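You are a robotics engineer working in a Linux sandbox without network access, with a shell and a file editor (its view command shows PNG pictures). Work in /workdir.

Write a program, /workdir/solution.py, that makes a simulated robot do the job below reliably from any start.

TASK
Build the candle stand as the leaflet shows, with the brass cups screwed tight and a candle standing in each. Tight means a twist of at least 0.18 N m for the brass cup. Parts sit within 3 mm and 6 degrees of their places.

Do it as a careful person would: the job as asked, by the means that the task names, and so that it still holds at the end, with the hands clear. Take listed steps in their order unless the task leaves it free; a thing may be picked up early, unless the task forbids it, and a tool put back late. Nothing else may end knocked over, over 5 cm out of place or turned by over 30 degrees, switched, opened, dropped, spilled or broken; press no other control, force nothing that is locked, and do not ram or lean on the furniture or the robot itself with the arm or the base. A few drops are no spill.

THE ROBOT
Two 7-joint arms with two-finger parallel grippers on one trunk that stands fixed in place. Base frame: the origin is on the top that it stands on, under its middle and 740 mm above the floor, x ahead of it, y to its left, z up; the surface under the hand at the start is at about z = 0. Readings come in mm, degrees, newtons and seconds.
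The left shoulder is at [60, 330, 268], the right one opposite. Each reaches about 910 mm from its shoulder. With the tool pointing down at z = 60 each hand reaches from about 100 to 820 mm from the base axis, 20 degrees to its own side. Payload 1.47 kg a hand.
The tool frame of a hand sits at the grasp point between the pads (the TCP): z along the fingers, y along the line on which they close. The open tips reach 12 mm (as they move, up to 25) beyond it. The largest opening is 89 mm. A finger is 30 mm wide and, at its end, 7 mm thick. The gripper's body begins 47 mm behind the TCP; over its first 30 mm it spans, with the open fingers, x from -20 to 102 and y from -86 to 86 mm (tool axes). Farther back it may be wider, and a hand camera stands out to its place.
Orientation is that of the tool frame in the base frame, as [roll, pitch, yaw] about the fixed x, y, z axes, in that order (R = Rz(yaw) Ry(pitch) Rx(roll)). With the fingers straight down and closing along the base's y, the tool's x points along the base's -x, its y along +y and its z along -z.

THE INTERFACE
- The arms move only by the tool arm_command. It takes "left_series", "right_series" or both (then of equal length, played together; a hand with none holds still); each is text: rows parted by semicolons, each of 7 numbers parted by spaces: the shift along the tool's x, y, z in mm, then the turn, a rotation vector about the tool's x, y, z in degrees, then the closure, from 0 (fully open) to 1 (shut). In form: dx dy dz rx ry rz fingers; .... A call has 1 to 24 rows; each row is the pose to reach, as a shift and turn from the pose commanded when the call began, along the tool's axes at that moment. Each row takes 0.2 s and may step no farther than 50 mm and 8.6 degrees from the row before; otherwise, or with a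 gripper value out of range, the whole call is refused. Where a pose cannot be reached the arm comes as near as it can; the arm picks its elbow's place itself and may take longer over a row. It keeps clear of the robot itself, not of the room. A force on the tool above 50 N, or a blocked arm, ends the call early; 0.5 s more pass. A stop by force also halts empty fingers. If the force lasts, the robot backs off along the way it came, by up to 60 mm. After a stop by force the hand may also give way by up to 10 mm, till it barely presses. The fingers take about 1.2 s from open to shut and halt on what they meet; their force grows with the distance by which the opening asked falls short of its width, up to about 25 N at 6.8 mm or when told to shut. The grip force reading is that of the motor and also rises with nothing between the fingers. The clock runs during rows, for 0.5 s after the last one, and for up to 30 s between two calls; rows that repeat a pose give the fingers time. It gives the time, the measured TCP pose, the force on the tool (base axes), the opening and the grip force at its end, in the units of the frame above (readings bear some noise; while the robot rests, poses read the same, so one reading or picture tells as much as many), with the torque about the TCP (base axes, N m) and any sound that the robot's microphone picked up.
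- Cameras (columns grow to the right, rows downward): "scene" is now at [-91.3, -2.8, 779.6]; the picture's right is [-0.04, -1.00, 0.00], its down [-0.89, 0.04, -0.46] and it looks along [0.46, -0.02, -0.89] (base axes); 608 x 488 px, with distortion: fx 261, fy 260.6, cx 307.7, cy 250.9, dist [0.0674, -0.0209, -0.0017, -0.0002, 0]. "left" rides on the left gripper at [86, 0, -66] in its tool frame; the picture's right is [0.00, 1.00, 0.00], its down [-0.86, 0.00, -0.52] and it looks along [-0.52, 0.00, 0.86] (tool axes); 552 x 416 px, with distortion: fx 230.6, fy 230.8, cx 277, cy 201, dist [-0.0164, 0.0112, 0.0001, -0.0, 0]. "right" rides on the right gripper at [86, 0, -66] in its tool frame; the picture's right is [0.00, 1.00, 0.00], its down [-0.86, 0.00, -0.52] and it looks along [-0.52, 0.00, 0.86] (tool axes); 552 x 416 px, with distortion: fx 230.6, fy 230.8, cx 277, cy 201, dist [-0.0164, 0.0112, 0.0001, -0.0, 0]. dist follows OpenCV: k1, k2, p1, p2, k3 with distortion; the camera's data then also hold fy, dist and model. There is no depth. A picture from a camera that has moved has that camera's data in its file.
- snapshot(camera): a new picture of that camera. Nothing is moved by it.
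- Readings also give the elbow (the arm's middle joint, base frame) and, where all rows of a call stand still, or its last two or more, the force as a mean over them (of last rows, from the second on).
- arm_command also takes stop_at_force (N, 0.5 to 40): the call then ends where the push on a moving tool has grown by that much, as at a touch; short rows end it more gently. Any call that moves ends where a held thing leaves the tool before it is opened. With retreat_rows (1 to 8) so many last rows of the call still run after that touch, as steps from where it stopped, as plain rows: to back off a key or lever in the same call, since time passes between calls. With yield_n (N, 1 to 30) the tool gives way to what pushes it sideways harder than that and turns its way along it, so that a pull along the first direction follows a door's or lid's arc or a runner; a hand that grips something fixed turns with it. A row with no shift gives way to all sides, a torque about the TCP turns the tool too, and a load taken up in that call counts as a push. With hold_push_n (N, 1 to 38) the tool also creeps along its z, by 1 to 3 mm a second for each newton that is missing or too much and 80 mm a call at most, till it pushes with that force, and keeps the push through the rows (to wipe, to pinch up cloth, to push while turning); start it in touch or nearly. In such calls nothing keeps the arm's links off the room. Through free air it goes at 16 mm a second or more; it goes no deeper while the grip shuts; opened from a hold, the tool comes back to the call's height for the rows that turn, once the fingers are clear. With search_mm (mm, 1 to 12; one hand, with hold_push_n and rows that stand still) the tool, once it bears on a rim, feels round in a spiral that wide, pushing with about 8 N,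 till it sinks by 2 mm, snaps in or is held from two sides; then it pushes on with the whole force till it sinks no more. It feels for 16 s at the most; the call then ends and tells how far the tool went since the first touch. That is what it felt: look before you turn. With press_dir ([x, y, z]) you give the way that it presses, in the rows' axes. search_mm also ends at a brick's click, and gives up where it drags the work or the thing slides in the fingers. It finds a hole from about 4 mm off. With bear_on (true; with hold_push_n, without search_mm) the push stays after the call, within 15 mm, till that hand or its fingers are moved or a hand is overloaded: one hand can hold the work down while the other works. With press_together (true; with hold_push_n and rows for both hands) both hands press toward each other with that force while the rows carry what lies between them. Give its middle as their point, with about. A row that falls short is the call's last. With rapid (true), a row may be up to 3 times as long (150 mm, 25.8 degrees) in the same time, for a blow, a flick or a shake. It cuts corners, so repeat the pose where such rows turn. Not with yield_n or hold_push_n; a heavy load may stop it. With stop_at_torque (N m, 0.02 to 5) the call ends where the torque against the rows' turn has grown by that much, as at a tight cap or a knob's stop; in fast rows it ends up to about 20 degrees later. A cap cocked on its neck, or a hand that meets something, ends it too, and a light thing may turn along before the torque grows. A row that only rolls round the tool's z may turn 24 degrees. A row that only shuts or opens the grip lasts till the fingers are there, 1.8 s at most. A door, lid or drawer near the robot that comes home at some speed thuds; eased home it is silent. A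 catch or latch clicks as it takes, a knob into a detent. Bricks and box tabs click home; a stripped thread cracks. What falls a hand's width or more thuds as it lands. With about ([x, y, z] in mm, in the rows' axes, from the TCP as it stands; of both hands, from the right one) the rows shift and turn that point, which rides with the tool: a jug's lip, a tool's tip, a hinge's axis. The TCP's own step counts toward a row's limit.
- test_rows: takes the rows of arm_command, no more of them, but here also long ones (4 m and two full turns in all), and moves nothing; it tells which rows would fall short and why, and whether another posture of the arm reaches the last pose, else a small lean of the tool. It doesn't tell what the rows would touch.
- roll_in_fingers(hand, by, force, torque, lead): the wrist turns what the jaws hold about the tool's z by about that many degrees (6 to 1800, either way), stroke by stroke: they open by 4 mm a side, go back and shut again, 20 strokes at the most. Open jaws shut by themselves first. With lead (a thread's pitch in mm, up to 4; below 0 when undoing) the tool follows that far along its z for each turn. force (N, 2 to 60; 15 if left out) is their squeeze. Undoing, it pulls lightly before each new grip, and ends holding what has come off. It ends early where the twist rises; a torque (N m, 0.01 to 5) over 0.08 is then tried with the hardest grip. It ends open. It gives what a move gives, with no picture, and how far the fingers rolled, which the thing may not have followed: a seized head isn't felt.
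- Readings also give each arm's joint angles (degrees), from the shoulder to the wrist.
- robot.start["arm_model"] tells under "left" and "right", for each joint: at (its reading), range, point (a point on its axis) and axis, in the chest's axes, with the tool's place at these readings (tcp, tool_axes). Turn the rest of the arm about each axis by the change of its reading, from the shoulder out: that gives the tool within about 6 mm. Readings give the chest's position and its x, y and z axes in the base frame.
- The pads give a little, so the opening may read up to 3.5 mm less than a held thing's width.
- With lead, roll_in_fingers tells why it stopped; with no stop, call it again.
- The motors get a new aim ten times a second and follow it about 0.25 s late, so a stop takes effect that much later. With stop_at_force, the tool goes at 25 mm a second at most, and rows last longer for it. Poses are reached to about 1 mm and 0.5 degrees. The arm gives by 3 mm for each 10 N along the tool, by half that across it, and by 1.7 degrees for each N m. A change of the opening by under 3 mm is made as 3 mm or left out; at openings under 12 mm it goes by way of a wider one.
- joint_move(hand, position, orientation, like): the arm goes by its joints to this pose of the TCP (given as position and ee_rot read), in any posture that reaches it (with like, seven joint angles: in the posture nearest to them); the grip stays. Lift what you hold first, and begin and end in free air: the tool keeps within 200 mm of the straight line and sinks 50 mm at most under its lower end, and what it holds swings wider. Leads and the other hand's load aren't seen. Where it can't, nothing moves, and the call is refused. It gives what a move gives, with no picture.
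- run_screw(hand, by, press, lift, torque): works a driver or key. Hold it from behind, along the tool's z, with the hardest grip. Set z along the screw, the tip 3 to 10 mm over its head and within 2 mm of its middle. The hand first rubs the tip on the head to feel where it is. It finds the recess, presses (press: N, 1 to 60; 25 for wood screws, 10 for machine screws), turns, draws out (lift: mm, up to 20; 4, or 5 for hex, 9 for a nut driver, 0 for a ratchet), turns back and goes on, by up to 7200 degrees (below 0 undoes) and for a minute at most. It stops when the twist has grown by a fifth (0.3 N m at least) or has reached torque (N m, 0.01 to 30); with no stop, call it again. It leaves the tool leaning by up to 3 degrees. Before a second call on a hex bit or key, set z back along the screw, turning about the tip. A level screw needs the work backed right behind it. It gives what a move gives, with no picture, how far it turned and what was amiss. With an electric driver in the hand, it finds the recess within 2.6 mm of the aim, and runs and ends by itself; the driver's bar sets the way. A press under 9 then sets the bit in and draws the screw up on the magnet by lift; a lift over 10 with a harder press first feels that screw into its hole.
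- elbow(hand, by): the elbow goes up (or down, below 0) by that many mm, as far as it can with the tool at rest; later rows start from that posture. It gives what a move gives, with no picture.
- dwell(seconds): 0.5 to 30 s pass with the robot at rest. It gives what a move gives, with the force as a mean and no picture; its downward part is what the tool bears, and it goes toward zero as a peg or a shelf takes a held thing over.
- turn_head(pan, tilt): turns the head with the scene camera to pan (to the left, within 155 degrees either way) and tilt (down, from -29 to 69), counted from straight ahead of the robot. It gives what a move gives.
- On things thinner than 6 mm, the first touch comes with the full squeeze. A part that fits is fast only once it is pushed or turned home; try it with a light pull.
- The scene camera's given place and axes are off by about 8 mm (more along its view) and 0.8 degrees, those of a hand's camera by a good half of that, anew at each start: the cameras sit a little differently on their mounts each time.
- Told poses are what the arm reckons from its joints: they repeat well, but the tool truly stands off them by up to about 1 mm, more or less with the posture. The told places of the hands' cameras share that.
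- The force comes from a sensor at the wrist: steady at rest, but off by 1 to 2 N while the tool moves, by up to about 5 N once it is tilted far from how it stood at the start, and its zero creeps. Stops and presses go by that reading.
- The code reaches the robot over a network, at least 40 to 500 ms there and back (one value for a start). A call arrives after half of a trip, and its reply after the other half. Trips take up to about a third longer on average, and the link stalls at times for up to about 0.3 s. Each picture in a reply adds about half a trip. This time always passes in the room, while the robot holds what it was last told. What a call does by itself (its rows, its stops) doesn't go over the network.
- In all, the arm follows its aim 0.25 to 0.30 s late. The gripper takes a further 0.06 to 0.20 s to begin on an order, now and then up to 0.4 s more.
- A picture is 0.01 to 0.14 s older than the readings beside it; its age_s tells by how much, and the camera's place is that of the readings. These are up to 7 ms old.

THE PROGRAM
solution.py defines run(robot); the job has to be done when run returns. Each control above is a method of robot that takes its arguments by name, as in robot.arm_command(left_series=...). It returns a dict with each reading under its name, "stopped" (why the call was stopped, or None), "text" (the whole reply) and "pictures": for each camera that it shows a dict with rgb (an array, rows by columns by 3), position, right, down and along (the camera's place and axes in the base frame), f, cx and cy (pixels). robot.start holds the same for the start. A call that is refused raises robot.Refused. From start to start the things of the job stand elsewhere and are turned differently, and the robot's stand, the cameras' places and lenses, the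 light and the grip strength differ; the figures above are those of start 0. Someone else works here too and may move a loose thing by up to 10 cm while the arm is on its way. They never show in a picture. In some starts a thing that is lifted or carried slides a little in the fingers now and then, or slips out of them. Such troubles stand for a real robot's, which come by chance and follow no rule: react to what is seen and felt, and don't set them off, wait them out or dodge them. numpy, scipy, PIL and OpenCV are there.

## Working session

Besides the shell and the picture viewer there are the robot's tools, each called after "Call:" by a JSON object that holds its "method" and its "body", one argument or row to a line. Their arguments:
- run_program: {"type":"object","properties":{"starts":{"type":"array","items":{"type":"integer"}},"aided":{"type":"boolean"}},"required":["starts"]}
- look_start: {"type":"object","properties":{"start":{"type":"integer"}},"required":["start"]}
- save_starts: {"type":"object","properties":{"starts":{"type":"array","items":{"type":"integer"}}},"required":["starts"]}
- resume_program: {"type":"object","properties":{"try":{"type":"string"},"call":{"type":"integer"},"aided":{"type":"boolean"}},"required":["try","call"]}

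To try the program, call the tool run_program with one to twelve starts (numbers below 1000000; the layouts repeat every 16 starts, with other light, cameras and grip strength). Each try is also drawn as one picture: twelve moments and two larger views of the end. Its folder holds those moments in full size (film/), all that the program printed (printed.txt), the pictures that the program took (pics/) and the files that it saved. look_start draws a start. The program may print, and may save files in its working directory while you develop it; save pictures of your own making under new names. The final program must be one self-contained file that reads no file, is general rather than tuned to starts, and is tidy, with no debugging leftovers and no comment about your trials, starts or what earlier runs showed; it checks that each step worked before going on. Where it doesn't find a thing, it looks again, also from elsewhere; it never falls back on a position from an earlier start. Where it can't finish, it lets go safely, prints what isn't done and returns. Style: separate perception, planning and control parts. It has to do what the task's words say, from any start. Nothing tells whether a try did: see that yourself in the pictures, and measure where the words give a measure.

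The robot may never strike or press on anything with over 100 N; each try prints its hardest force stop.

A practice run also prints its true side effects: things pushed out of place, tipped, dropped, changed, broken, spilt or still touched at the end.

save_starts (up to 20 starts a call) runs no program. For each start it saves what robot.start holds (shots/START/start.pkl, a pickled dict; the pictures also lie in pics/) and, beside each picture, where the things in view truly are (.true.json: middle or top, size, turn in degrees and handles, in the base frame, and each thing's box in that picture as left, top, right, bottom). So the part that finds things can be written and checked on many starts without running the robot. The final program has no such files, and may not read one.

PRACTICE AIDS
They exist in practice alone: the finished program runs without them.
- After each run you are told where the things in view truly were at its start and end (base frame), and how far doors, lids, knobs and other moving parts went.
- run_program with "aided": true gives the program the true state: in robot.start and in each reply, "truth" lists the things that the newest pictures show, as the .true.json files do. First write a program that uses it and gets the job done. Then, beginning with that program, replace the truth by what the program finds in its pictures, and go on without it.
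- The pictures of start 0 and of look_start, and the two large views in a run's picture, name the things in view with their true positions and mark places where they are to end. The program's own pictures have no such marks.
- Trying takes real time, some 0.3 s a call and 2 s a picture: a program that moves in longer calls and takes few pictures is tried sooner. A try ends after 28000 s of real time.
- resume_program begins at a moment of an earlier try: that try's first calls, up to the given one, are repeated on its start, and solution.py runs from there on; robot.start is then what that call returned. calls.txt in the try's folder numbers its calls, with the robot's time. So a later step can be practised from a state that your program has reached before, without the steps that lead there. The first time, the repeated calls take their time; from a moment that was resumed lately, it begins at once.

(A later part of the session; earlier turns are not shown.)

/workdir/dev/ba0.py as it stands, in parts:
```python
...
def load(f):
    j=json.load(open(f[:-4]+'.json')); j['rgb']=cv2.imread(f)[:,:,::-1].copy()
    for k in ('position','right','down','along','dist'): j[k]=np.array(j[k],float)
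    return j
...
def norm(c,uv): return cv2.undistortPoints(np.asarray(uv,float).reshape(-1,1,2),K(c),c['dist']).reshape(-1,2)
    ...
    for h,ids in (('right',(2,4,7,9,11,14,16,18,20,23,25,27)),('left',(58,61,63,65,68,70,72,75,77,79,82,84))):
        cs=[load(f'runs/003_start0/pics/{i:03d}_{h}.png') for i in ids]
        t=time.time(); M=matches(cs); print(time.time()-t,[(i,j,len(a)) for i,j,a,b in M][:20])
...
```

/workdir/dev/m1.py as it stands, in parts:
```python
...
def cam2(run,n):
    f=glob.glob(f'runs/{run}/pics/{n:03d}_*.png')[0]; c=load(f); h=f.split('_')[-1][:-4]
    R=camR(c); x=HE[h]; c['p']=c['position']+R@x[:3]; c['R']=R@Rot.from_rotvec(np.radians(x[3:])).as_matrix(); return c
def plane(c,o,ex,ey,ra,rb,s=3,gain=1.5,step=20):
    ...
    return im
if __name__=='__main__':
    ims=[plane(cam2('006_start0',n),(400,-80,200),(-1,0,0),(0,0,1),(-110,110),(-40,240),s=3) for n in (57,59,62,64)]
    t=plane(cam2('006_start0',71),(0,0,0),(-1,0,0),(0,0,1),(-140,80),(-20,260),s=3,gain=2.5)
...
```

View /workdir/dev/v.png

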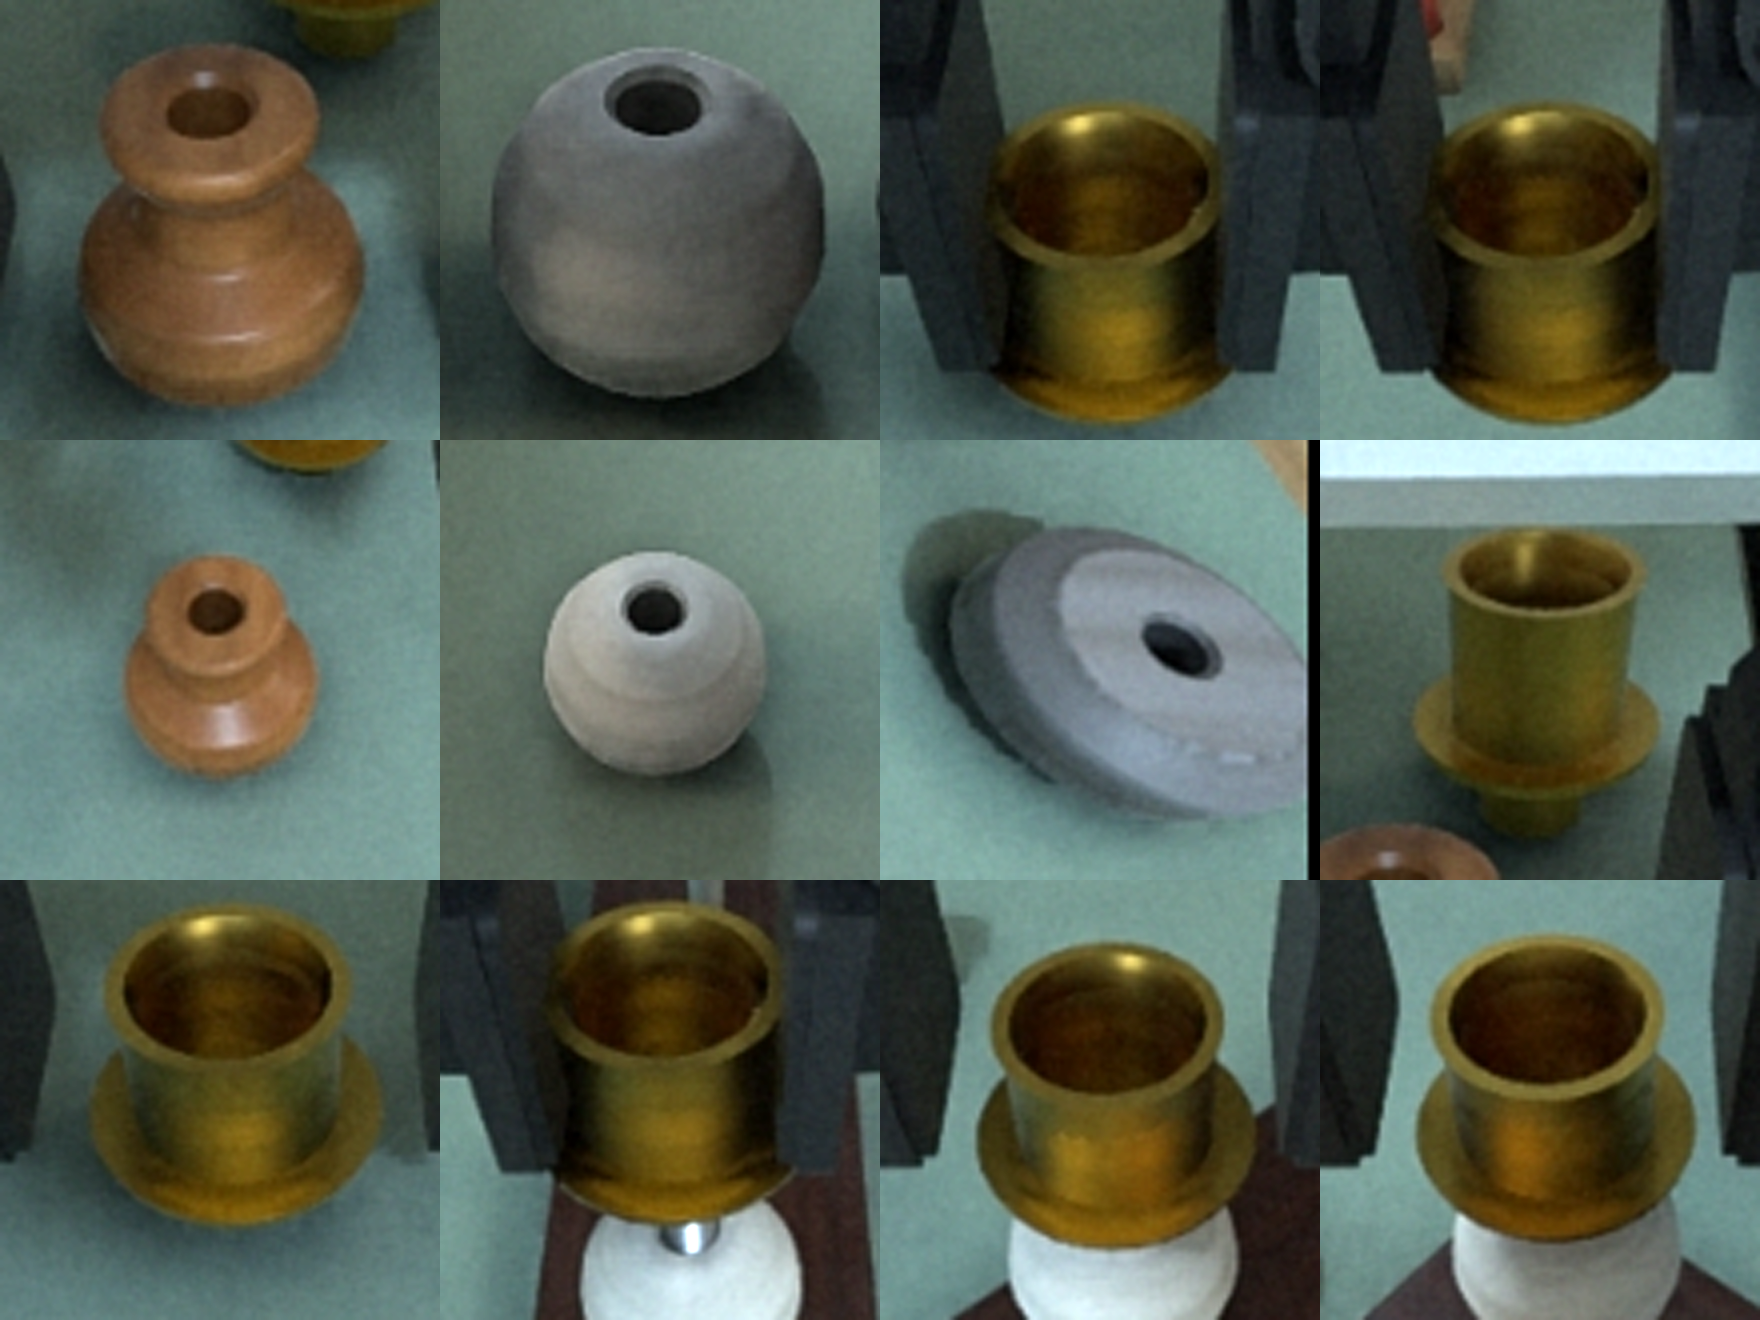

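```bash
mkdir -p /workdir/src; cd /workdir; cat > src/a_common.py <<'E'
"""Builds the candle stand: beads threaded on three rods, brass cups screwed on, candles set in.

Lengths are in mm and angles in degrees, in the robot's base frame unless said otherwise.
"""
import itertools
from dataclasses import dataclass, field

import cv2
import numpy as np
from scipy.optimize import least_squares
from scipy.spatial.transform import Rotation

# ======================================================================================
# Geometry
# ======================================================================================

X, Y, Z = np.eye(3)


def unit(v):
    return v / max(np.linalg.norm(v), 1e-9)


def turn(vector):
    """Rotation matrix of a rotation vector."""
    return cv2.Rodrigues(np.radians(np.asarray(vector, float)))[0]


def turn_vector(matrix):
    return Rotation.from_matrix(matrix).as_rotvec(degrees=True)


def angle_between(a, b):
    return float(np.degrees(np.arccos(np.clip(unit(a) @ unit(b), -1, 1))))


def swing(a, b):
    """The shortest rotation that takes direction a to direction b."""
    normal = np.cross(a, b)
    if np.linalg.norm(normal) < 1e-6:
        normal = np.cross(a, X if abs(a[0]) < 0.9 else Y)
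    return turn(unit(normal) * angle_between(a, b))


def nearest_rotation(matrix):
    u, _, vt = np.linalg.svd(np.asarray(matrix, float))
    return u @ vt


class Pose:
    """A frame: its origin p and its axes, the columns of R."""

    def __init__(self, p=(0, 0, 0), R=np.eye(3)):
        self.p = np.array(p, float)
        self.R = R

    def __matmul__(self, other):
        return Pose(self.apply(other.p), self.R @ other.R)

    def apply(self, points):
        return np.asarray(points, float) @ self.R.T + self.p

    def local(self, points):
        return (np.asarray(points, float) - self.p) @ self.R

    def inverse(self):
        return Pose(-self.p @ self.R, self.R.T)

    def shifted(self, by):
        return Pose(self.p + by, self.R)

    def nudged(self, step):
        """Shifted by step[:3] and turned about its own origin by step[3:]."""
        return Pose(self.p + step[:3], turn(step[3:]) @ self.R)

    @property
    def axis(self):
        return self.R[:, 2]

    @property
    def tilt(self):
        return angle_between(self.axis, Z)


def lathe(*profile):
    """Points on a turned body with this (radius, height) profile."""
    a = np.linspace(0, 2 * np.pi, 40, endpoint=False)
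    return np.vstack([np.c_[r * np.cos(a), r * np.sin(a), np.full(len(a), z)] for r, z in profile])


def block(xs, ys, zs):
    return np.array(list(itertools.product(xs, ys, zs)), float)


# ======================================================================================
# The kit
# ======================================================================================

@dataclass
class Shape:
    """A part, about its middle, with its bore along z."""
    pieces: list            # convex pieces, as point clouds
    height: float
    radius: float
    bore: tuple = None      # radius and height of the dark opening on top
    two_way: bool = False   # either end may be up


SHAPES = {
    'knob': Shape([lathe((11, -17), (16.5, -13), (18, -9), (17, -5), (9, 3)),
                   lathe((9, 9), (11.7, 12), (11.7, 15), (9, 17))], 34, 18, (4.5, 16)),
    'ball': Shape([lathe((7, -18), (14, -13.5), (18.3, -7), (19.7, 0), (18.3, 7), (14, 13.5), (7, 18))],
                  36, 19.7, (4.7, 17.3), True),
    'disc': Shape([lathe((16, -10), (22, -6), (24, 0), (22, 6), (16, 10))], 20, 24, (4.7, 9.3), True),
    'cup': Shape([lathe((9, -18), (9, -7)), lathe((12, -7), (20, -4), (20, -3)),
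                  lathe((14, -3), (14, 15), (14.5, 18))], 36, 20, (12, 18)),
    'candle': Shape([lathe((10.8, -55), (10.8, 39), (4, 55))], 110, 11),
}
BOARD_TOP = 9.0
E
cat > src/b_vision.py <<'E'


# ======================================================================================
# Perception
# ======================================================================================

def sample(image, pixels):
    """Bilinear samples of an image at an (n, m, 2) array of pixels."""
    return cv2.remap(image, pixels.astype(np.float32), None, cv2.INTER_LINEAR, borderMode=cv2.BORDER_REPLICATE)


class View:
    """A picture without distortion, and the camera that took it."""

    def __init__(self, picture, mount):
        self.focal = np.array([picture['f'], picture.get('fy', picture['f'])], float)
        self.centre = np.array([picture['cx'], picture['cy']], float)
        lens = np.array([[self.focal[0], 0, self.centre[0]], [0, self.focal[1], self.centre[1]], [0, 0, 1]])
        self.rgb = cv2.undistort(np.ascontiguousarray(picture['rgb'], np.uint8), lens,
                                 np.array(picture.get('dist', np.zeros(5)), float))
        self.size = np.array(self.rgb.shape[1::-1])
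        axes = np.stack([picture['right'], picture['down'], picture['along']], 1)
        self.told = Pose(picture['position'], nearest_rotation(axes))
        self.remount(mount)
        r, g, b = cv2.split(np.log(cv2.GaussianBlur(self.rgb.astype(np.float32), (0, 0), 0.7) + 8))
        self.colour = cv2.merge([(r + g + b) / 3, r - g, (r + g) / 2 - b])  # lightness, redness, yellowness
        self.blind = np.zeros(self.rgb.shape[:2], np.uint8)

    def remount(self, mount):
        self.camera = self.told @ Pose().nudged(mount)

    def project(self, points, camera=None):
        local = (camera or self.camera).local(points)
        return local[..., :2] / np.maximum(local[..., 2:], 5) * self.focal + self.centre

    def ray(self, pixel):
        return unit(self.camera.R @ np.r_[(pixel - self.centre) / self.focal, 1])

    def at_height(self, pixel, z):
        ray = self.ray(pixel)
        return self.camera.p + ray * (z - self.camera.p[2]) / min(ray[2], -1e-3)

    def scale(self, point):
        """Pixels to the mm at a point."""
        return self.focal[0] / max(self.camera.local(point)[2], 5)

    def mask(self, clouds, grow=0):
        """The pixels that these convex point clouds cover."""
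        mask = np.zeros_like(self.blind)
        for cloud in clouds:
            if self.camera.local(cloud)[:, 2].max() > 5:
                hull = cv2.convexHull(np.clip(self.project(cloud), -4000, 4000).round().astype(np.int32))
                cv2.fillConvexPoly(mask, hull, 1)
        return cv2.dilate(mask, np.ones((2 * grow + 1,) * 2, np.uint8))

    def shows(self, pixels, hidden=None):
        """Which of these pixels lie in the picture and are not covered."""
        inside = ((pixels > 2) & (pixels < self.size - 3)).all(-1)
        u, v = np.moveaxis(np.clip(pixels, 0, self.size - 1).round().astype(int), -1, 0)
        return inside & ((self.blind if hidden is None else hidden)[v, u] == 0)


def hull_samples(view, cloud, spacing):
    """Evenly spaced points on the outline of a convex cloud, their outward picture normals, and the outline."""
    pixels = view.project(cloud).astype(np.float32)
    corner = cv2.convexHull(pixels, returnPoints=False)[:, 0]
    following = np.roll(corner, -1)
    sides = pixels[following] - pixels[corner]
    lengths = np.linalg.norm(sides, axis=1) + 1e-9
    ends = np.cumsum(lengths)
    along = np.linspace(0, ends[-1], int(np.clip(ends[-1] / spacing, 12, 160)), endpoint=False)
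    k = np.searchsorted(ends, along, side='right')
    rest = ((ends[k] - along) / lengths[k])[:, None]
    normals = np.c_[sides[k, 1], -sides[k, 0]] / lengths[k, None]
    return rest * cloud[corner[k]] + (1 - rest) * cloud[following[k]], normals, pixels[corner]


def contour(view, shape, pose, hidden=None):
    """The visible edges of a shape: points, picture normals, and which of them rim the bore."""
    outlines = [hull_samples(view, pose.apply(piece), 2.0) for piece in shape.pieces]
    found = []
    for own, (points, normals, _) in enumerate(outlines):
        keep = np.ones(len(points), bool)
        for other, (_, _, hull) in enumerate(outlines):
            if other != own:
                keep &= [cv2.pointPolygonTest(hull, tuple(p), True) < -0.7 for p in view.project(points)]
        found.append((points[keep], normals[keep], np.zeros(keep.sum(), bool)))
    if shape.bore:
        for end in (1, -1) if shape.two_way else (1,):
            ring = pose.apply(lathe((shape.bore[0], end * shape.bore[1])))
            if angle_between(end * pose.axis, view.camera.p - ring.mean(0)) < 66:
                points, normals, _ = hull_samples(view, ring, 1.5)
                found.append((points, normals, np.ones(len(points), bool)))
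    points, normals, bore = (np.concatenate(column) for column in zip(*found))
    seen = view.shows(view.project(points), hidden)
    return points[seen], normals[seen], bore[seen]


EDGE_STEP = 0.5


def edge_profiles(view, pixels, normals, bore, reach):
    """Edge strength along each normal, from -reach to reach pixels. Colour counts more than shade."""
    steps = np.arange(-reach - 1, reach + 1.01, EDGE_STEP)
    line = sample(view.colour, pixels[:, None] + normals[:, None] * steps[:, None])
    change = line[:, 4:] - line[:, :-4]
    strength = np.linalg.norm(change * (0.35, 1.0, 0.5), axis=2)
    strength[bore] = np.maximum(change[bore, :, 0], 0) * 0.5
    return steps[2:-2], strength


def best_shift(view, shape, pose, reach, hidden=None):
    """The shift in the picture, up to reach pixels, that lays most of a contour on edges."""
    points, normals, bore = contour(view, shape, pose, hidden)
    if len(points) < 8:
        return np.zeros(2)
    steps, strength = edge_profiles(view, view.project(points), normals, bore, 1.5 * reach + 1)
    grid = np.arange(-reach, reach + 0.01, max(0.7, reach / 12))
    shifts = np.array([s for s in itertools.product(grid, grid)])
    index = np.clip(np.round((shifts @ normals.T - steps[0]) / EDGE_STEP).astype(int), 0, len(steps) - 1)
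    votes = np.tanh(strength / 0.15)[np.arange(len(points)), index].sum(1)
    return shifts[votes.argmax()]


def edge_offsets(view, points, normals, bore, reach):
    """For each contour point: how far out its edge lies (pixels), and a weight from 0 to 1."""
    steps, strength = edge_profiles(view, view.project(points), normals, bore, reach + 1)
    inner = strength[:, 1:-1]
    peak = (inner >= strength[:, :-2]) & (inner >= strength[:, 2:])
    k = (inner * peak * np.exp(-0.5 * (steps[1:-1] / reach) ** 2)).argmax(1) + 1
    before, top, after = (strength[np.arange(len(k)), k + d] for d in (-1, 0, 1))
    fraction = np.clip((after - before) / (2 * np.maximum(2 * top - before - after, 1e-6)), -0.5, 0.5)
    return steps[k] + fraction * EDGE_STEP, np.clip((top - 0.03) / 0.07, 0, 1) * peak.any(1)


def fit(views, shape, start, leeway, prior=None, hidden=None, reaches=(4, 3, 2, 1.5, 1.5)):
    """Lays a shape's contour on the edges in some views.

    leeway is a 6 x n matrix whose columns are the shifts and turns that the shape may plausibly be away
    from the prior pose. Returns the pose and the share of the contour that lies on an edge.
    """
    pose, prior, support = start, prior or start, 0.0
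    for reach in reaches:
        rows, misses, weights = [], [], []
        for view, mask in zip(views, hidden or [None] * len(views)):
            points, normals, bore = contour(view, shape, pose, mask)
            if len(points) < 6:
                continue
            miss, weight = edge_offsets(view, points, normals, bore, reach)
            local = view.camera.local(points)
            gain = normals * view.focal / local[:, 2:]
            push = np.c_[gain, -(gain * local[:, :2]).sum(1) / local[:, 2]] @ view.camera.R.T
            rows.append(np.c_[push, np.radians(np.cross(points - pose.p, push))] @ leeway)
            misses.append(miss)
            weights.append(weight)
        if not rows:
            return pose, 0.0
        rows, misses, weights = np.vstack(rows), np.concatenate(misses), np.concatenate(weights)
        away = np.linalg.lstsq(leeway, np.r_[pose.p - prior.p, turn_vector(pose.R @ prior.R.T)], rcond=None)[0]
        step = np.zeros(len(away))
        for _ in range(4):
            w = weights / (1 + ((misses - rows @ step) / (0.35 * reach)) ** 2)
            step = np.linalg.solve(rows.T * w @ rows + np.eye(len(step)), rows.T * w @ misses - away)
        pose = pose.nudged(leeway @ step)
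        support = float(np.mean(weights * (np.abs(misses - rows @ step) < 1.0)))
    return pose, support


def leeway(shift, rise, lean, spin=0.0):
    """Plausible departures along and about the base axes."""
    amounts = np.array([shift, shift, rise, lean, lean, spin], float)
    return np.diag(amounts)[:, amounts > 0]


def finger_tip(opening):
    """How far the finger tips reach beyond the TCP."""
    return 25 - 55 * (1 - np.sqrt(1 - (opening / 110 - 0.148) ** 2))


def hand_clouds(opening, slack):
    """The parts of a hand that its own camera sees, in tool axes."""
    tip, inner = finger_tip(opening), opening / 2 - slack
    width = (-15 - slack, 15 + slack)
    clouds = [block((-25, 24 + slack), (-56, 56), (-60, -45 + slack))]
    for side in (-1, 1):
        clouds.append(block(width, side * np.array([inner, opening / 2 + 14 + slack]), (tip - 40, tip + slack)))
        clouds.append(np.vstack([block(width, side * np.array([inner + 2, opening / 2 + 20]), (tip - 45, tip - 33)),
                                 block(width, side * np.array([14, 60 + opening / 3]), (-60, tip - 62))]))
    return clouds
E
cat > dev/data.py <<'E'
import sys, glob, json, pickle, time, numpy as np, cv2, os
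np.set_printoptions(precision=2,suppress=True,linewidth=220)
def source(parts=None):
    fs=sorted(glob.glob('/workdir/src/*.py'))
    return ''.join(open(f).read() for f in fs if parts is None or os.path.basename(f)[0] in parts)
def loadpic(f):
    j=json.load(open(f[:-4]+'.json')); j['rgb']=cv2.imread(f)[:,:,::-1].copy(); return j
KIND={'pine knob':'knob','white ball':'ball','grey disc':'disc','brass cup':'cup','red candle':'candle','candle stand base':'stand'}
S6=(0,1,2,3,5,7,8,9,11,12,13,15)
def run6(s):
    L=pickle.load(open(f'/workdir/runs/006_start{s}/log.pkl','rb'))
    fs=sorted(glob.glob(f'/workdir/runs/006_start{s}/pics/*.png'))[3:]
    out=[]; truth={}
    for e,f in zip(L,fs):
        pic=dict(e[1]); pic['rgb']=cv2.imread(f)[:,:,::-1].copy()
        out.append(dict(cam=e[0],pic=pic,tcp=e[3:5] if len(e)>3 else None,w=e[5] if len(e)>3 else None))
        for t in e[2]:
            if t['name'] in KIND: truth[(t['name'],tuple(t['centre']))]=dict(t,kind=KIND[t['name']])
    return out,list(truth.values())
E
cat > dev/f1.py <<'E'
import sys; sys.path.insert(0,'/workdir/dev')
from data import *
exec(source('ab'))
def mkview(e,mount=np.zeros(6),slack=3):
    v=View(e['pic'],mount); v.cam=e['cam']
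    if e['tcp']:
        v.tool=Pose(e['tcp'][0],Rotation.from_euler('xyz',e['tcp'][1],degrees=True).as_matrix()); v.w=e['w']
        v.blind=v.mask([v.tool.apply(c) for c in hand_clouds(e['w'],slack)])
    return v
def draw(v,items,s=2,gain=1.4,blind=True):
    im=np.clip(v.rgb[:,:,::-1]*gain,0,255).astype(np.uint8)
    if blind: im[v.blind>0,0]+=40
    im=cv2.resize(im,None,fx=s,fy=s,interpolation=cv2.INTER_CUBIC)
    for shape,pose,*rest in items:
        P,N,B=contour(v,shape,pose)
        for p in v.project(P): cv2.circle(im,tuple(((p+0.5)*s-0.5).round().astype(int)),0,(255,0,255),-1)
        if rest: cv2.putText(im,rest[0],tuple((v.project(pose.p)*s+(12*s,0)).astype(int)),0,0.45,(0,255,255))
    return im
def calib(views,sight,z):
    n=len(z)
    def res(x):
        cams=[v.told@Pose().nudged(x[:6]) for v in views]; P=x[6:].reshape(n,3)
        return np.concatenate([(views[i].project(P[k],cams[i])-px)/0.3 for i,k,px in sight]+[x[:3]/5,x[3:6]/1,(P[:,2]-z[:,2])/0.3,(P[:,:2]-z[:,:2]).ravel()/50])
    r=least_squares(res,np.r_[np.zeros(6),z.ravel()],loss='soft_l1')
    r=least_squares(res,r.x,loss='cauchy',f_scale=1.5)
    return r.x[:6],r.x[6:].reshape(n,3),r.fun[:2*len(sight)].reshape(-1,2)*0.3,np.sqrt(np.diag(np.linalg.inv(r.jac.T@r.jac)))[:6]
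if __name__=='__main__':
  HE={}
  for s in S6:
    E,T=run6(s); T=[t for t in T if t['tilt']==0 and t['kind'] not in('stand','candle')]
    Pt=np.array([t['centre'] for t in T],float)
    for h in ('right','left'):
        t0=time.time(); m=np.zeros(6); P=Pt.copy()
        for it in range(2):
            V=[mkview(e,m,6 if it==0 else 2) for e in E if e['cam']==h]; sight=[]; sup=[]
            for i,v in enumerate(V):
                for k,t in enumerate(T):
                    sh=SHAPES[t['kind']]; pose=Pose(P[k])
                    if v.camera.local(pose.p)[2]<50 or not v.shows(v.project(pose.apply(sh.pieces[0]))).all() or v.ray(v.project(pose.p))[2]>-0.55: continue
                    if it==0: pose=Pose(v.at_height(v.project(pose.p)+best_shift(v,sh,pose,8),pose.p[2]))
                    pose,q=fit([v],sh,pose,leeway(10,0,0))
                    sup.append(q)
                    if q>0.6: sight.append((i,k,v.project(pose.p)))
            m,P,r,sd=calib(V,sight,Pt)
        used=[k for k in range(len(T)) if sum(x[1]==k for x in sight)>2]; d=(P-Pt)[used]
        print(s,h,m,'sd',sd,len(sight),'/',len(sup),'sup %.2f res %.2f'%(np.median(sup),np.median(np.abs(r))),'err',d.mean(0),d.std(0),'%.1fs'%(time.time()-t0))
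        HE[s,h]=m
  pickle.dump(HE,open('dev/he.pkl','wb'))
E
python3 dev/f1.py
```

```text
0 right [-0.27  4.54  1.53  0.08  0.29 -0.3 ] sd [0.45 0.54 0.45 0.07 0.07 0.07] 27 / 28 sup 0.93 res 0.06 err [ 0.18 -0.28  0.  ] [0.34 0.68 0.06] 0.5s
0 left [-7.48  2.11 -2.06 -0.04  0.24  0.03] sd [0.31 0.44 0.32 0.07 0.04 0.05] 49 / 49 sup 0.88 res 0.10 err [-0.83  0.24 -0.07] [0.41 0.55 0.05] 0.9s
1 right [-5.45  2.93 -3.74  0.58  0.11 -0.11] sd [0.44 0.52 0.36 0.08 0.06 0.06] 44 / 47 sup 0.88 res 0.09 err [ 0.01  0.21 -0.  ] [0.7  0.28 0.08] 1.1s
1 left [-2.26  6.96  2.09  0.27  0.71  0.02] sd [0.37 0.5  0.44 0.07 0.05 0.05] 46 / 47 sup 0.91 res 0.15 err [-0.64 -0.57 -0.04] [0.28 0.39 0.07] 1.1s
2 right [-0.46 -3.09  0.34 -0.74 -0.34 -0.02] sd [0.38 0.38 0.35 0.05 0.05 0.05] 45 / 45 sup 0.92 res 0.10 err [0.51 1.87 0.03] [0.44 0.78 0.07] 1.0s
2 left [ 5.08  1.6  -6.22  0.02  0.24 -0.08] sd [0.43 0.58 0.41 0.08 0.06 0.06] 42 / 43 sup 0.85 res 0.13 err [ 0.03  0.06 -0.05] [0.31 0.16 0.12] 0.9s
3 right [ 4.89  0.69  4.9  -0.03  0.92 -0.24] sd [0.42 0.48 0.41 0.07 0.06 0.06] 39 / 39 sup 0.92 res 0.13 err [ 0.36 -0.12  0.12] [0.24 0.39 0.04] 0.9s
3 left [ 1.41  2.27 -6.14  0.12  0.43 -0.14] sd [0.46 0.64 0.4  0.1  0.07 0.07] 29 / 31 sup 0.88 res 0.05 err [-0.88 -0.13 -0.04] [0.19 0.06 0.05] 0.7s
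5 right [ 6.77  0.12 -5.94  0.56 -0.16  0.26] sd [0.42 0.47 0.37 0.06 0.05 0.05] 41 / 42 sup 0.89 res 0.10 err [0.57 0.34 0.03] [0.32 0.14 0.11] 1.0s
5 left [ 0.08 -2.29  4.19 -0.52 -0.35  0.16] sd [0.34 0.47 0.34 0.08 0.05 0.06] 33 / 40 sup 0.81 res 0.10 err [-0.19  0.91  0.03] [0.15 0.19 0.02] 0.9s
7 right [-5.27  4.49 -7.04  0.13  0.55 -0.25] sd [0.62 0.66 0.51 0.1  0.09 0.08] 30 / 34 sup 0.81 res 0.07 err [0.71 0.75 0.04] [0.16 0.38 0.06] 0.8s
7 left [ 4.2  -2.4  -1.9  -0.19  0.14  0.09] sd [0.36 0.51 0.37 0.08 0.05 0.06] 42 / 50 sup 0.83 res 0.12 err [ 0.95 -0.24 -0.08] [0.36 0.27 0.06] 1.1s
8 right [-0.13 -1.84  2.34 -0.59  0.2  -0.48] sd [0.41 0.5  0.43 0.07 0.05 0.07] 36 / 40 sup 0.79 res 0.13 err [-0.43 -0.66  0.04] [0.22 0.15 0.07] 0.9s
8 left [-0.1   1.25 -8.12 -0.03 -0.6  -0.09] sd [0.49 0.51 0.46 0.08 0.06 0.07] 35 / 37 sup 0.90 res 0.12 err [ 0.22 -0.51 -0.02] [0.28 0.2  0.08] 0.8s
9 right [-3.11 -3.93 -3.63  0.32  0.22 -0.42] sd [0.34 0.45 0.33 0.07 0.05 0.06] 40 / 44 sup 0.92 res 0.14 err [-0.31 -0.8   0.05] [0.25 0.48 0.06] 0.9s
9 left [ 4.79  3.75 -3.24 -0.1   0.15 -0.25] sd [0.46 0.5  0.41 0.07 0.05 0.06] 33 / 37 sup 0.89 res 0.09 err [-0.63 -0.   -0.02] [0.24 0.2  0.06] 0.7s
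11 right [-0.28 -0.78  1.11  0.13  0.13  0.07] sd [0.61 0.5  0.43 0.07 0.09 0.07] 40 / 45 sup 0.84 res 0.13 err [ 0.98 -0.24  0.22] [0.49 0.93 0.51] 0.9s
11 left [ 3.59 -5.5  -2.34  0.04 -0.03  0.01] sd [0.36 0.42 0.36 0.06 0.05 0.06] 38 / 39 sup 0.90 res 0.08 err [-0.21 -0.58 -0.01] [0.4  0.53 0.05] 0.8s
12 right [ 0.97 -2.8  -4.67 -0.92  0.35  0.39] sd [0.5  0.61 0.41 0.09 0.07 0.07] 35 / 39 sup 0.83 res 0.09 err [ 0.04 -0.28  0.05] [0.99 0.33 0.07] 0.7s
12 left [ 0.33 -1.8   2.54  0.19  0.25  0.07] sd [0.32 0.4  0.32 0.06 0.05 0.06] 41 / 50 sup 0.78 res 0.11 err [-0.11  0.33 -0.01] [0.46 0.5  0.06] 0.9s
13 right [ 2.46  4.61  0.29 -0.01 -0.02 -0.13] sd [0.37 0.44 0.33 0.07 0.05 0.05] 45 / 47 sup 0.90 res 0.12 err [-0.21 -0.42  0.07] [0.27 0.54 0.06] 0.9s
13 left [-0.61  6.61  0.78 -0.32  0.09 -0.02] sd [0.5  0.55 0.42 0.07 0.07 0.06] 35 / 37 sup 0.91 res 0.09 err [ 0.3   0.89 -0.02] [0.33 0.37 0.05] 0.8s
15 right [ 7.28 -3.85 -2.65 -0.39  0.48  0.11] sd [0.41 0.43 0.34 0.07 0.06 0.06] 38 / 46 sup 0.80 res 0.08 err [0.57 0.93 0.04] [0.43 0.41 0.1 ] 0.9s
15 left [ 4.65 -0.3  -4.02 -0.42  0.39  0.47] sd [0.4  0.48 0.41 0.07 0.05 0.05] 45 / 46 sup 0.84 res 0.12 err [ 0.58  0.25 -0.01] [0.39 0.38 0.12] 0.9s
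```

```bash
cd /workdir; cat > dev/f2.py <<'E'
import sys; sys.path.insert(0,'/workdir/dev')
from f1 import *
HE=pickle.load(open('dev/he.pkl','rb'))
NOM=Pose([86,0,-66],nearest_rotation(np.array([[0,1,0],[-0.8557,0,-0.5176],[-0.5176,0,0.8557]]).T))
def pv(run,n,w=88.7,s=0):
    f=glob.glob(f'runs/{run}/pics/{n:03d}_*.png')[0]; h=f.split('_')[-1][:-4]
    v=View(loadpic(f),HE[s,h]); v.tool=v.told@NOM.inverse(); v.blind=v.mask([v.tool.apply(c) for c in hand_clouds(w,1.5)]); return v
def zoom(v,sh,pose,half=None,S=440,txt=''):
    c=v.project(pose.p); half=half or max(sh.radius*1.5,sh.height*0.7)*v.scale(pose.p); s=S/2/half
    M=np.array([[-s,0,S/2+s*c[0]],[0,-s,S/2+s*c[1]]])
    src=np.clip(v.rgb[:,:,::-1]*1.5,0,255).astype(np.uint8); src[v.blind>0,0]+=40
    im=cv2.warpAffine(src,M,(S,S),flags=cv2.INTER_CUBIC)
    P,N,B=contour(v,sh,pose)
    for p in v.project(P): cv2.circle(im,tuple((M@np.r_[p,1]).round().astype(int)),1,(255,0,255),-1)
    cv2.putText(im,txt,(3,12),0,0.4,(0,255,255))
    return im
def grid(ims,cols,out='dev/v.png'):
    ims=list(ims)
    while len(ims)%cols: ims.append(np.zeros_like(ims[0]))
    cv2.imwrite(out,np.vstack([np.hstack(ims[k:k+cols]) for k in range(0,len(ims),cols)]))
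R4='004_start0'; R3='003_start0'
CASES=[('knob',R4,9,58,(441,206,26)),('knob',R4,6,58,(441,206,26)),('knob',R3,96,88,(441,206,26)),('knob',R4,11,35,(441,206,26)),
('ball',R4,52,60,(445,-123,27)),('ball',R4,50,60,(445,-123,27)),('ball','006_start0',57,88,(445,-123,27)),('ball',R4,55,39,(445,-123,27)),
('cup',R4,92,50,(423,137,27)),('cup',R4,90,50,(423,137,27)),('cup',R3,96,88,(513,184,27)),('cup',R4,94,28,(423,137,27)),
('disc',R3,103,88,(279,242,19)),('disc',R3,105,88,(279,242,19)),('disc','006_start0',74,88,(279,242,19)),('candle',R3,40,88,(508,-259,68))]
if __name__=='__main__':
    ims=[]
    for kind,run,n,w,p in CASES:
        v=pv(run,n,w); sh=SHAPES[kind]; pose,q=fit([v],sh,Pose(p),leeway(10,0.5,0))
        ims.append(zoom(v,sh,pose,txt=f'{kind} {n} {pose.p-p} q{q:.2f}'))
    grid(ims,4)
E
python3 dev/f2.py
```

```text
(no output)
```

View /workdir/dev/v.png

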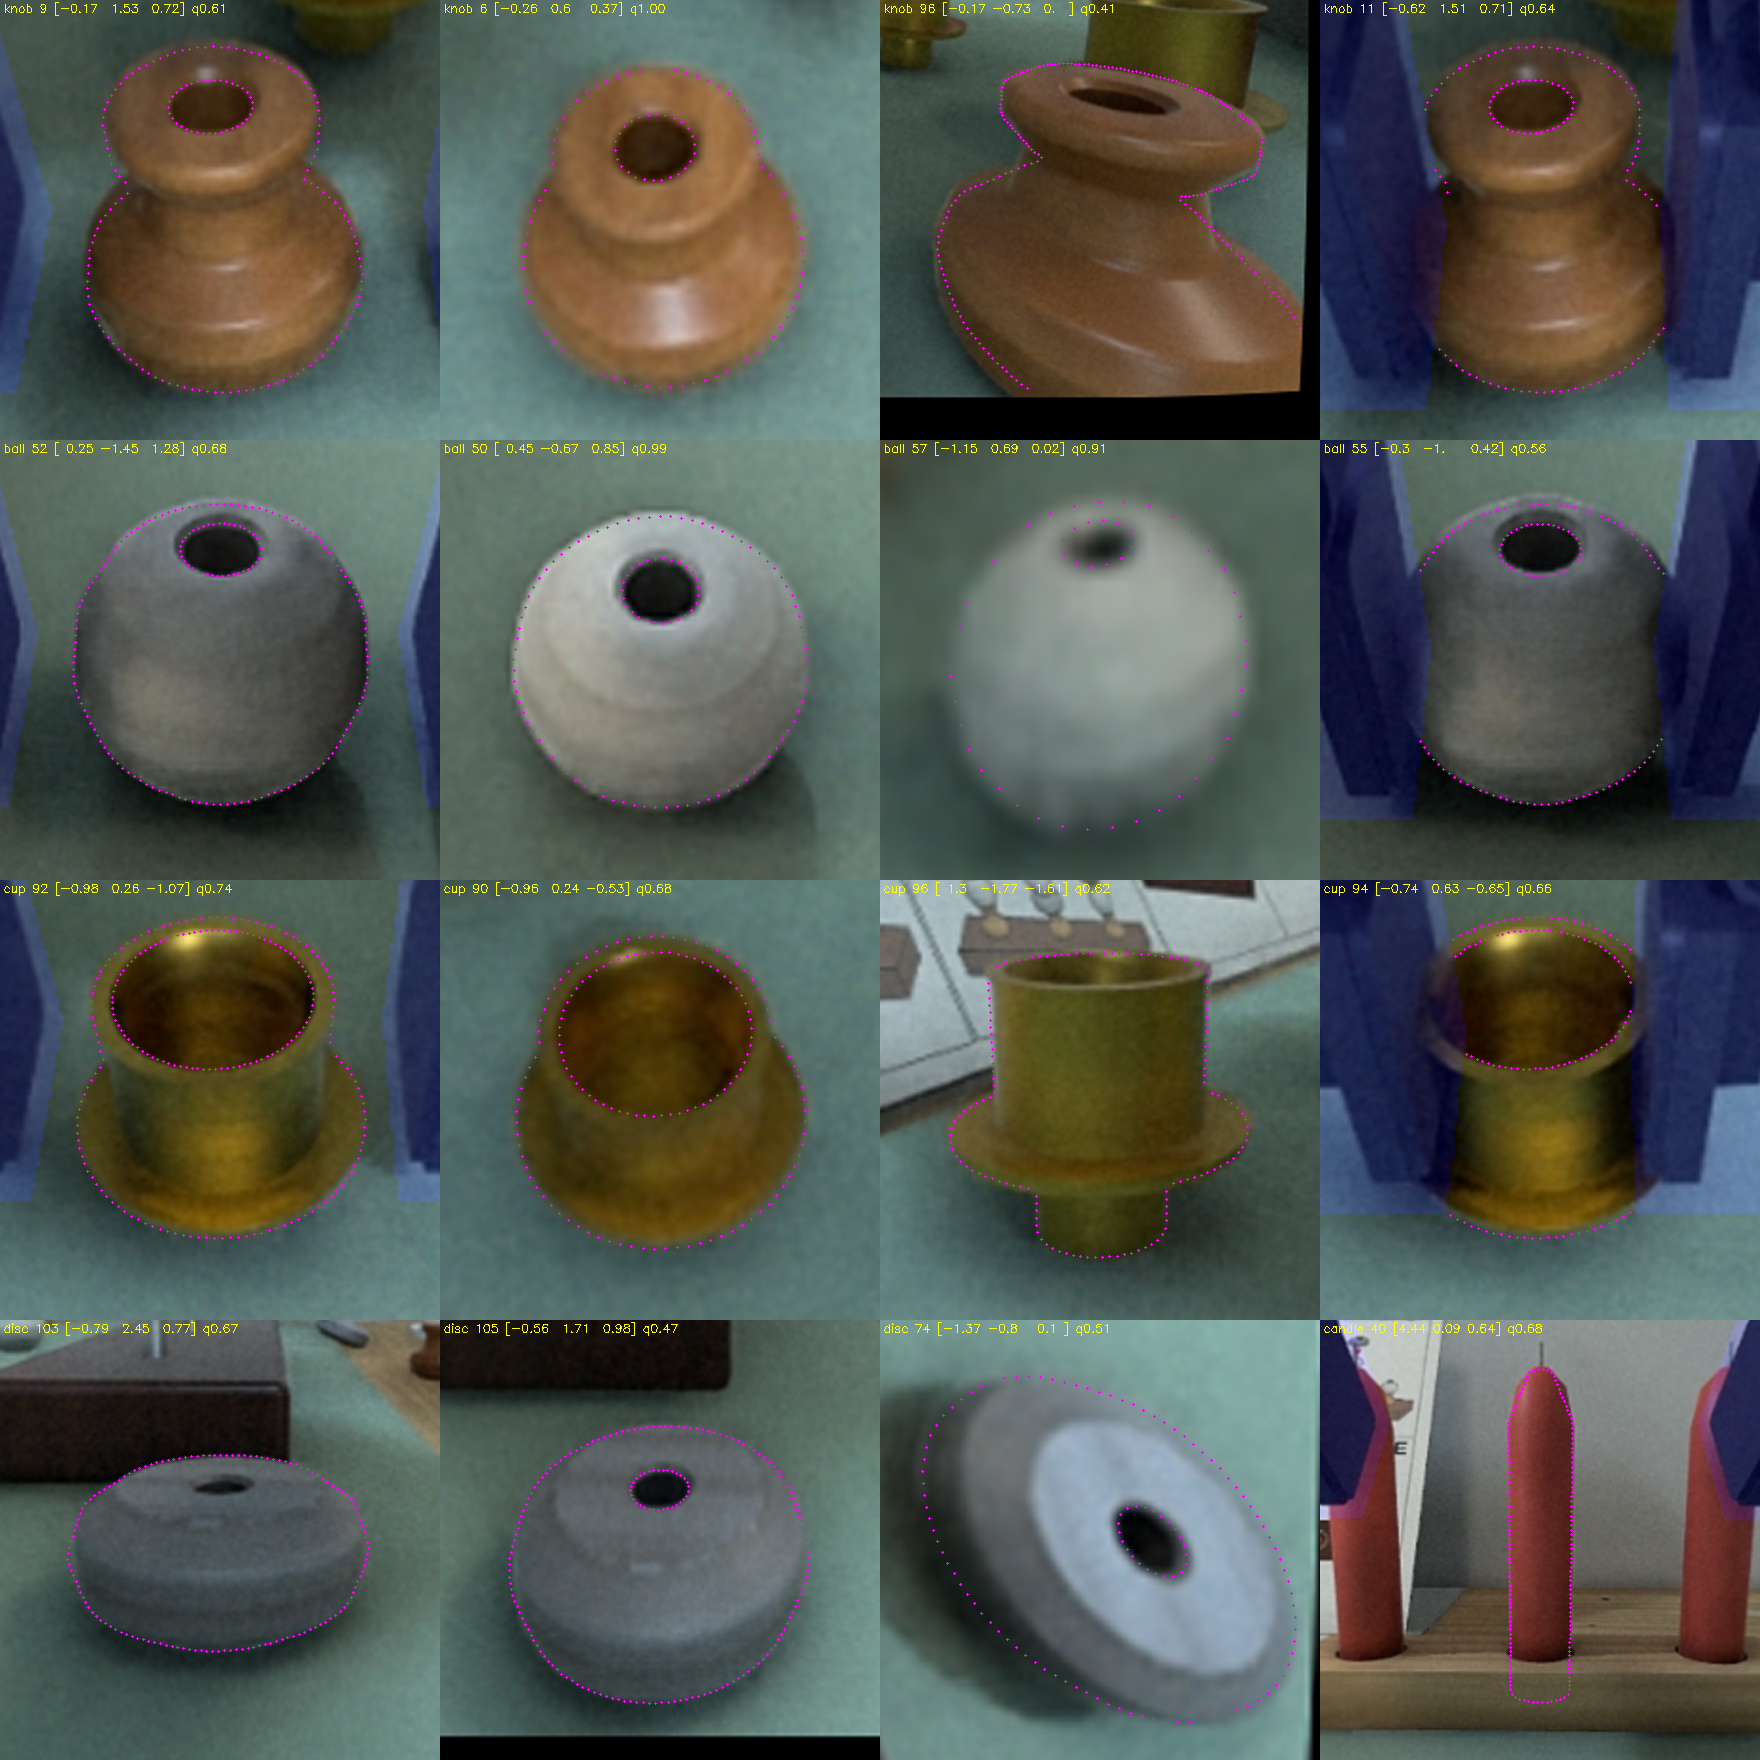

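```bash
cd /workdir; cat > dev/f3.py <<'E'
import sys; sys.path.insert(0,'/workdir/dev')
from f2 import *
def rect(v,centre,half=(27,24),s=12,gain=1.8):
    d=np.array(centre,float)-v.camera.p; d[2]=0; d=unit(d); r=np.array([d[1],-d[0],0])
    a=np.arange(-half[0]*s,half[0]*s)/s; b=np.arange(half[1]*s,-half[1]*s,-1)/s
    A,B=np.meshgrid(a,b); P=np.array(centre)+A[...,None]*r+B[...,None]*Z
    uv=v.project(P).astype(np.float32)
    im=np.clip(cv2.remap(v.rgb,uv,None,cv2.INTER_CUBIC)[:,:,::-1]*gain,0,255).astype(np.uint8).copy()
    for k in range(-25,26,5):
        x=int((k+half[0])*s); im[::4,x]=255; cv2.putText(im,str(k),(x+2,12),0,0.4,(0,255,255))
    for z in range(-20,21,5):
        y=int((half[1]-z)*s); im[y,::4]=255; cv2.putText(im,str(z),(2,y-2),0,0.4,(0,255,255))
    return im
PAR={
'knob':(lambda x:([[(x[0],-17),(x[1],x[2]),(x[3],x[4]),(x[5],x[6]),(x[7],x[8])],[(x[7],x[8]),(x[9],x[10])],[(x[9],x[10]),(x[11],x[12]),(x[13],17)]],(x[14],x[15])),[11,16.5,-13,18,-9,17,-5,9.5,3,8.5,9,12,13,10,4.5,16]),
'ball':(lambda x:([[(x[0],-18),(x[1],-x[2]),(x[3],-x[4]),(x[5],0),(x[3],x[4]),(x[1],x[2]),(x[0],18)]],(x[6],x[7])),[7,14,13.5,18.3,7,19.8,4.7,17.3]),
'disc':(lambda x:([[(x[0],-10),(x[1],-x[2]),(x[3],0),(x[1],x[2]),(x[0],10)]],(x[4],x[5])),[16,22,6,24,4.7,9.3]),
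'cup':(lambda x:([[(x[0],-18),(x[0],-7)],[(12,-7),(x[1],x[2]),(x[1],x[2]+1)],[(x[3],-3),(x[3],16)],[(x[3],16),(x[4],18)]],(x[5],18)),[9,20,-4,14,14.5,12]),
}
def mk(kind,x):
    P,b=PAR[kind][0](x); s=SHAPES[kind]; return Shape([lathe(*p) for p in P],s.height,s.radius,b,s.two_way)
extra=[('knob',R3,94,88,(441,206,26)),('knob',R4,4,88,(441,206,26)),('knob','006_start0',71,88,(163,-64,17)),('ball',R4,48,88,(445,-123,27)),('cup',R4,9,58,(423,137,27)),('cup',R4,6,58,(423,137,27)),('disc',R4,6,58,(279,242,19)),('disc',R4,44,50,(279,242,19)),('disc',R4,16,35,(279,242,19))]
for kind in PAR:
    cs=[]
    for k,run,n,w,p in CASES+extra:
        if k==kind and glob.glob(f'runs/{run}/pics/{n:03d}_*.png'): cs.append((pv(run,n,w),np.array(p,float)))
    x0=np.array(PAR[kind][1],float); x=x0.copy(); poses=[Pose(p) for v,p in cs]
    for it in range(5):
        sh=mk(kind,x); D=[]
        poses=[fit([v],sh,po,leeway(3,0.5,0),prior=Pose(p))[0] for (v,p),po in zip(cs,poses)]
        for (v,p),po in zip(cs,poses):
            P,N,B=contour(v,sh,po); m,w=edge_offsets(v,P,N,B,3 if it<2 else 2); e=(v.project(P)*N).sum(1)
            S=np.array([(v.project(po.apply(c))@N.T).max(0) for c in sh.pieces]); idx=np.abs(S-e).argmin(0); idx[B]=len(sh.pieces)
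            D.append((N,idx,e+m,w))
        def res(y):
            s2=mk(kind,y[:len(x)]); out=[(y[:len(x)]-x0)/1.5]
            for (v,p),d,(N,idx,e,w) in zip(cs,y[len(x):].reshape(-1,3),D):
                S=np.array([(v.project(c+p+d)@N.T).max(0) for c in s2.pieces+[lathe(s2.bore)]])
                out+=[(S[idx,np.arange(len(idx))]-e)*w/0.6,d/[1.5,1.5,0.4]]
            return np.concatenate(out)
        r=least_squares(res,np.r_[x,np.concatenate([po.p-p for (v,p),po in zip(cs,poses)])],loss='soft_l1',max_nfev=12); x=r.x[:len(x)]
    print(kind,[[tuple(np.round(q,1).tolist()) for q in p] for p in PAR[kind][0](x)[0]],np.round(PAR[kind][0](x)[1],1)); print(r.x[len(x):].reshape(-1,3).T)
grid([rect(pv(R3,96),(441,205.5,26)),rect(pv(R3,96),(514,183,27)),rect(pv(R3,103),(278.3,243,19)),rect(pv(R3,40),(509,-259,108)),rect(pv(R4,52),(445,-124,27)),rect(pv(R3,103),(306,133,105))],3)
E
python3 dev/f3.py
```

```text
knob [[(11.4, -17.0), (17.2, -12.3), (17.9, -6.2), (16.2, -1.0), (9.6, 3.2)], [(9.6, 3.2), (8.2, 9.3)], [(8.2, 9.3), (11.6, 14.7), (11.0, 17.0)]] [ 4.3 16.2]
[[-0.14 -0.22  0.23 -0.72 -0.77 -0.21]
 [ 0.87  0.43  1.35  0.88  0.23  2.21]
 [-0.02 -0.12 -0.21  0.11  0.1  -0.48]]
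ball [[(5.9, -18.0), (17.4, -9.8), (18.8, -6.7), (20.0, 0.0), (18.8, 6.7), (17.4, 9.8), (5.9, 18.0)]] [ 4.3 17.3]
[[ 0.26  0.44 -1.18 -0.34  0.71]
 [ 0.22 -0.23  0.82  0.12 -0.28]
 [-0.23  0.14 -0.11 -0.08  0.06]]
disc [[(17.0, -10.0), (23.4, -5.2), (24.0, 0.0), (23.4, 5.2), (17.0, 10.0)]] [4.1 9.1]
[[-0.73 -0.54 -1.36  0.46 -0.82 -1.1 ]
 [ 0.36  0.18 -1.19 -0.41 -0.23 -0.57]
 [-0.05  0.03 -0.14 -0.1   0.07  0.03]]
cup [[(8.3, -18.0), (8.3, -7.0)], [(12, -7), (19.8, -3.1), (19.8, -2.1)], [(13.3, -3.0), (13.3, 16.0)], [(13.3, 16.0), (14.5, 18.0)]] [12.1 18. ]
[[-0.94 -0.75  0.38 -0.68 -0.65 -0.88]
 [-0.14 -1.17 -0.71 -0.71  0.7  -2.43]
 [-1.47 -3.07 -1.45 -1.81 -0.63 -3.14]]
```

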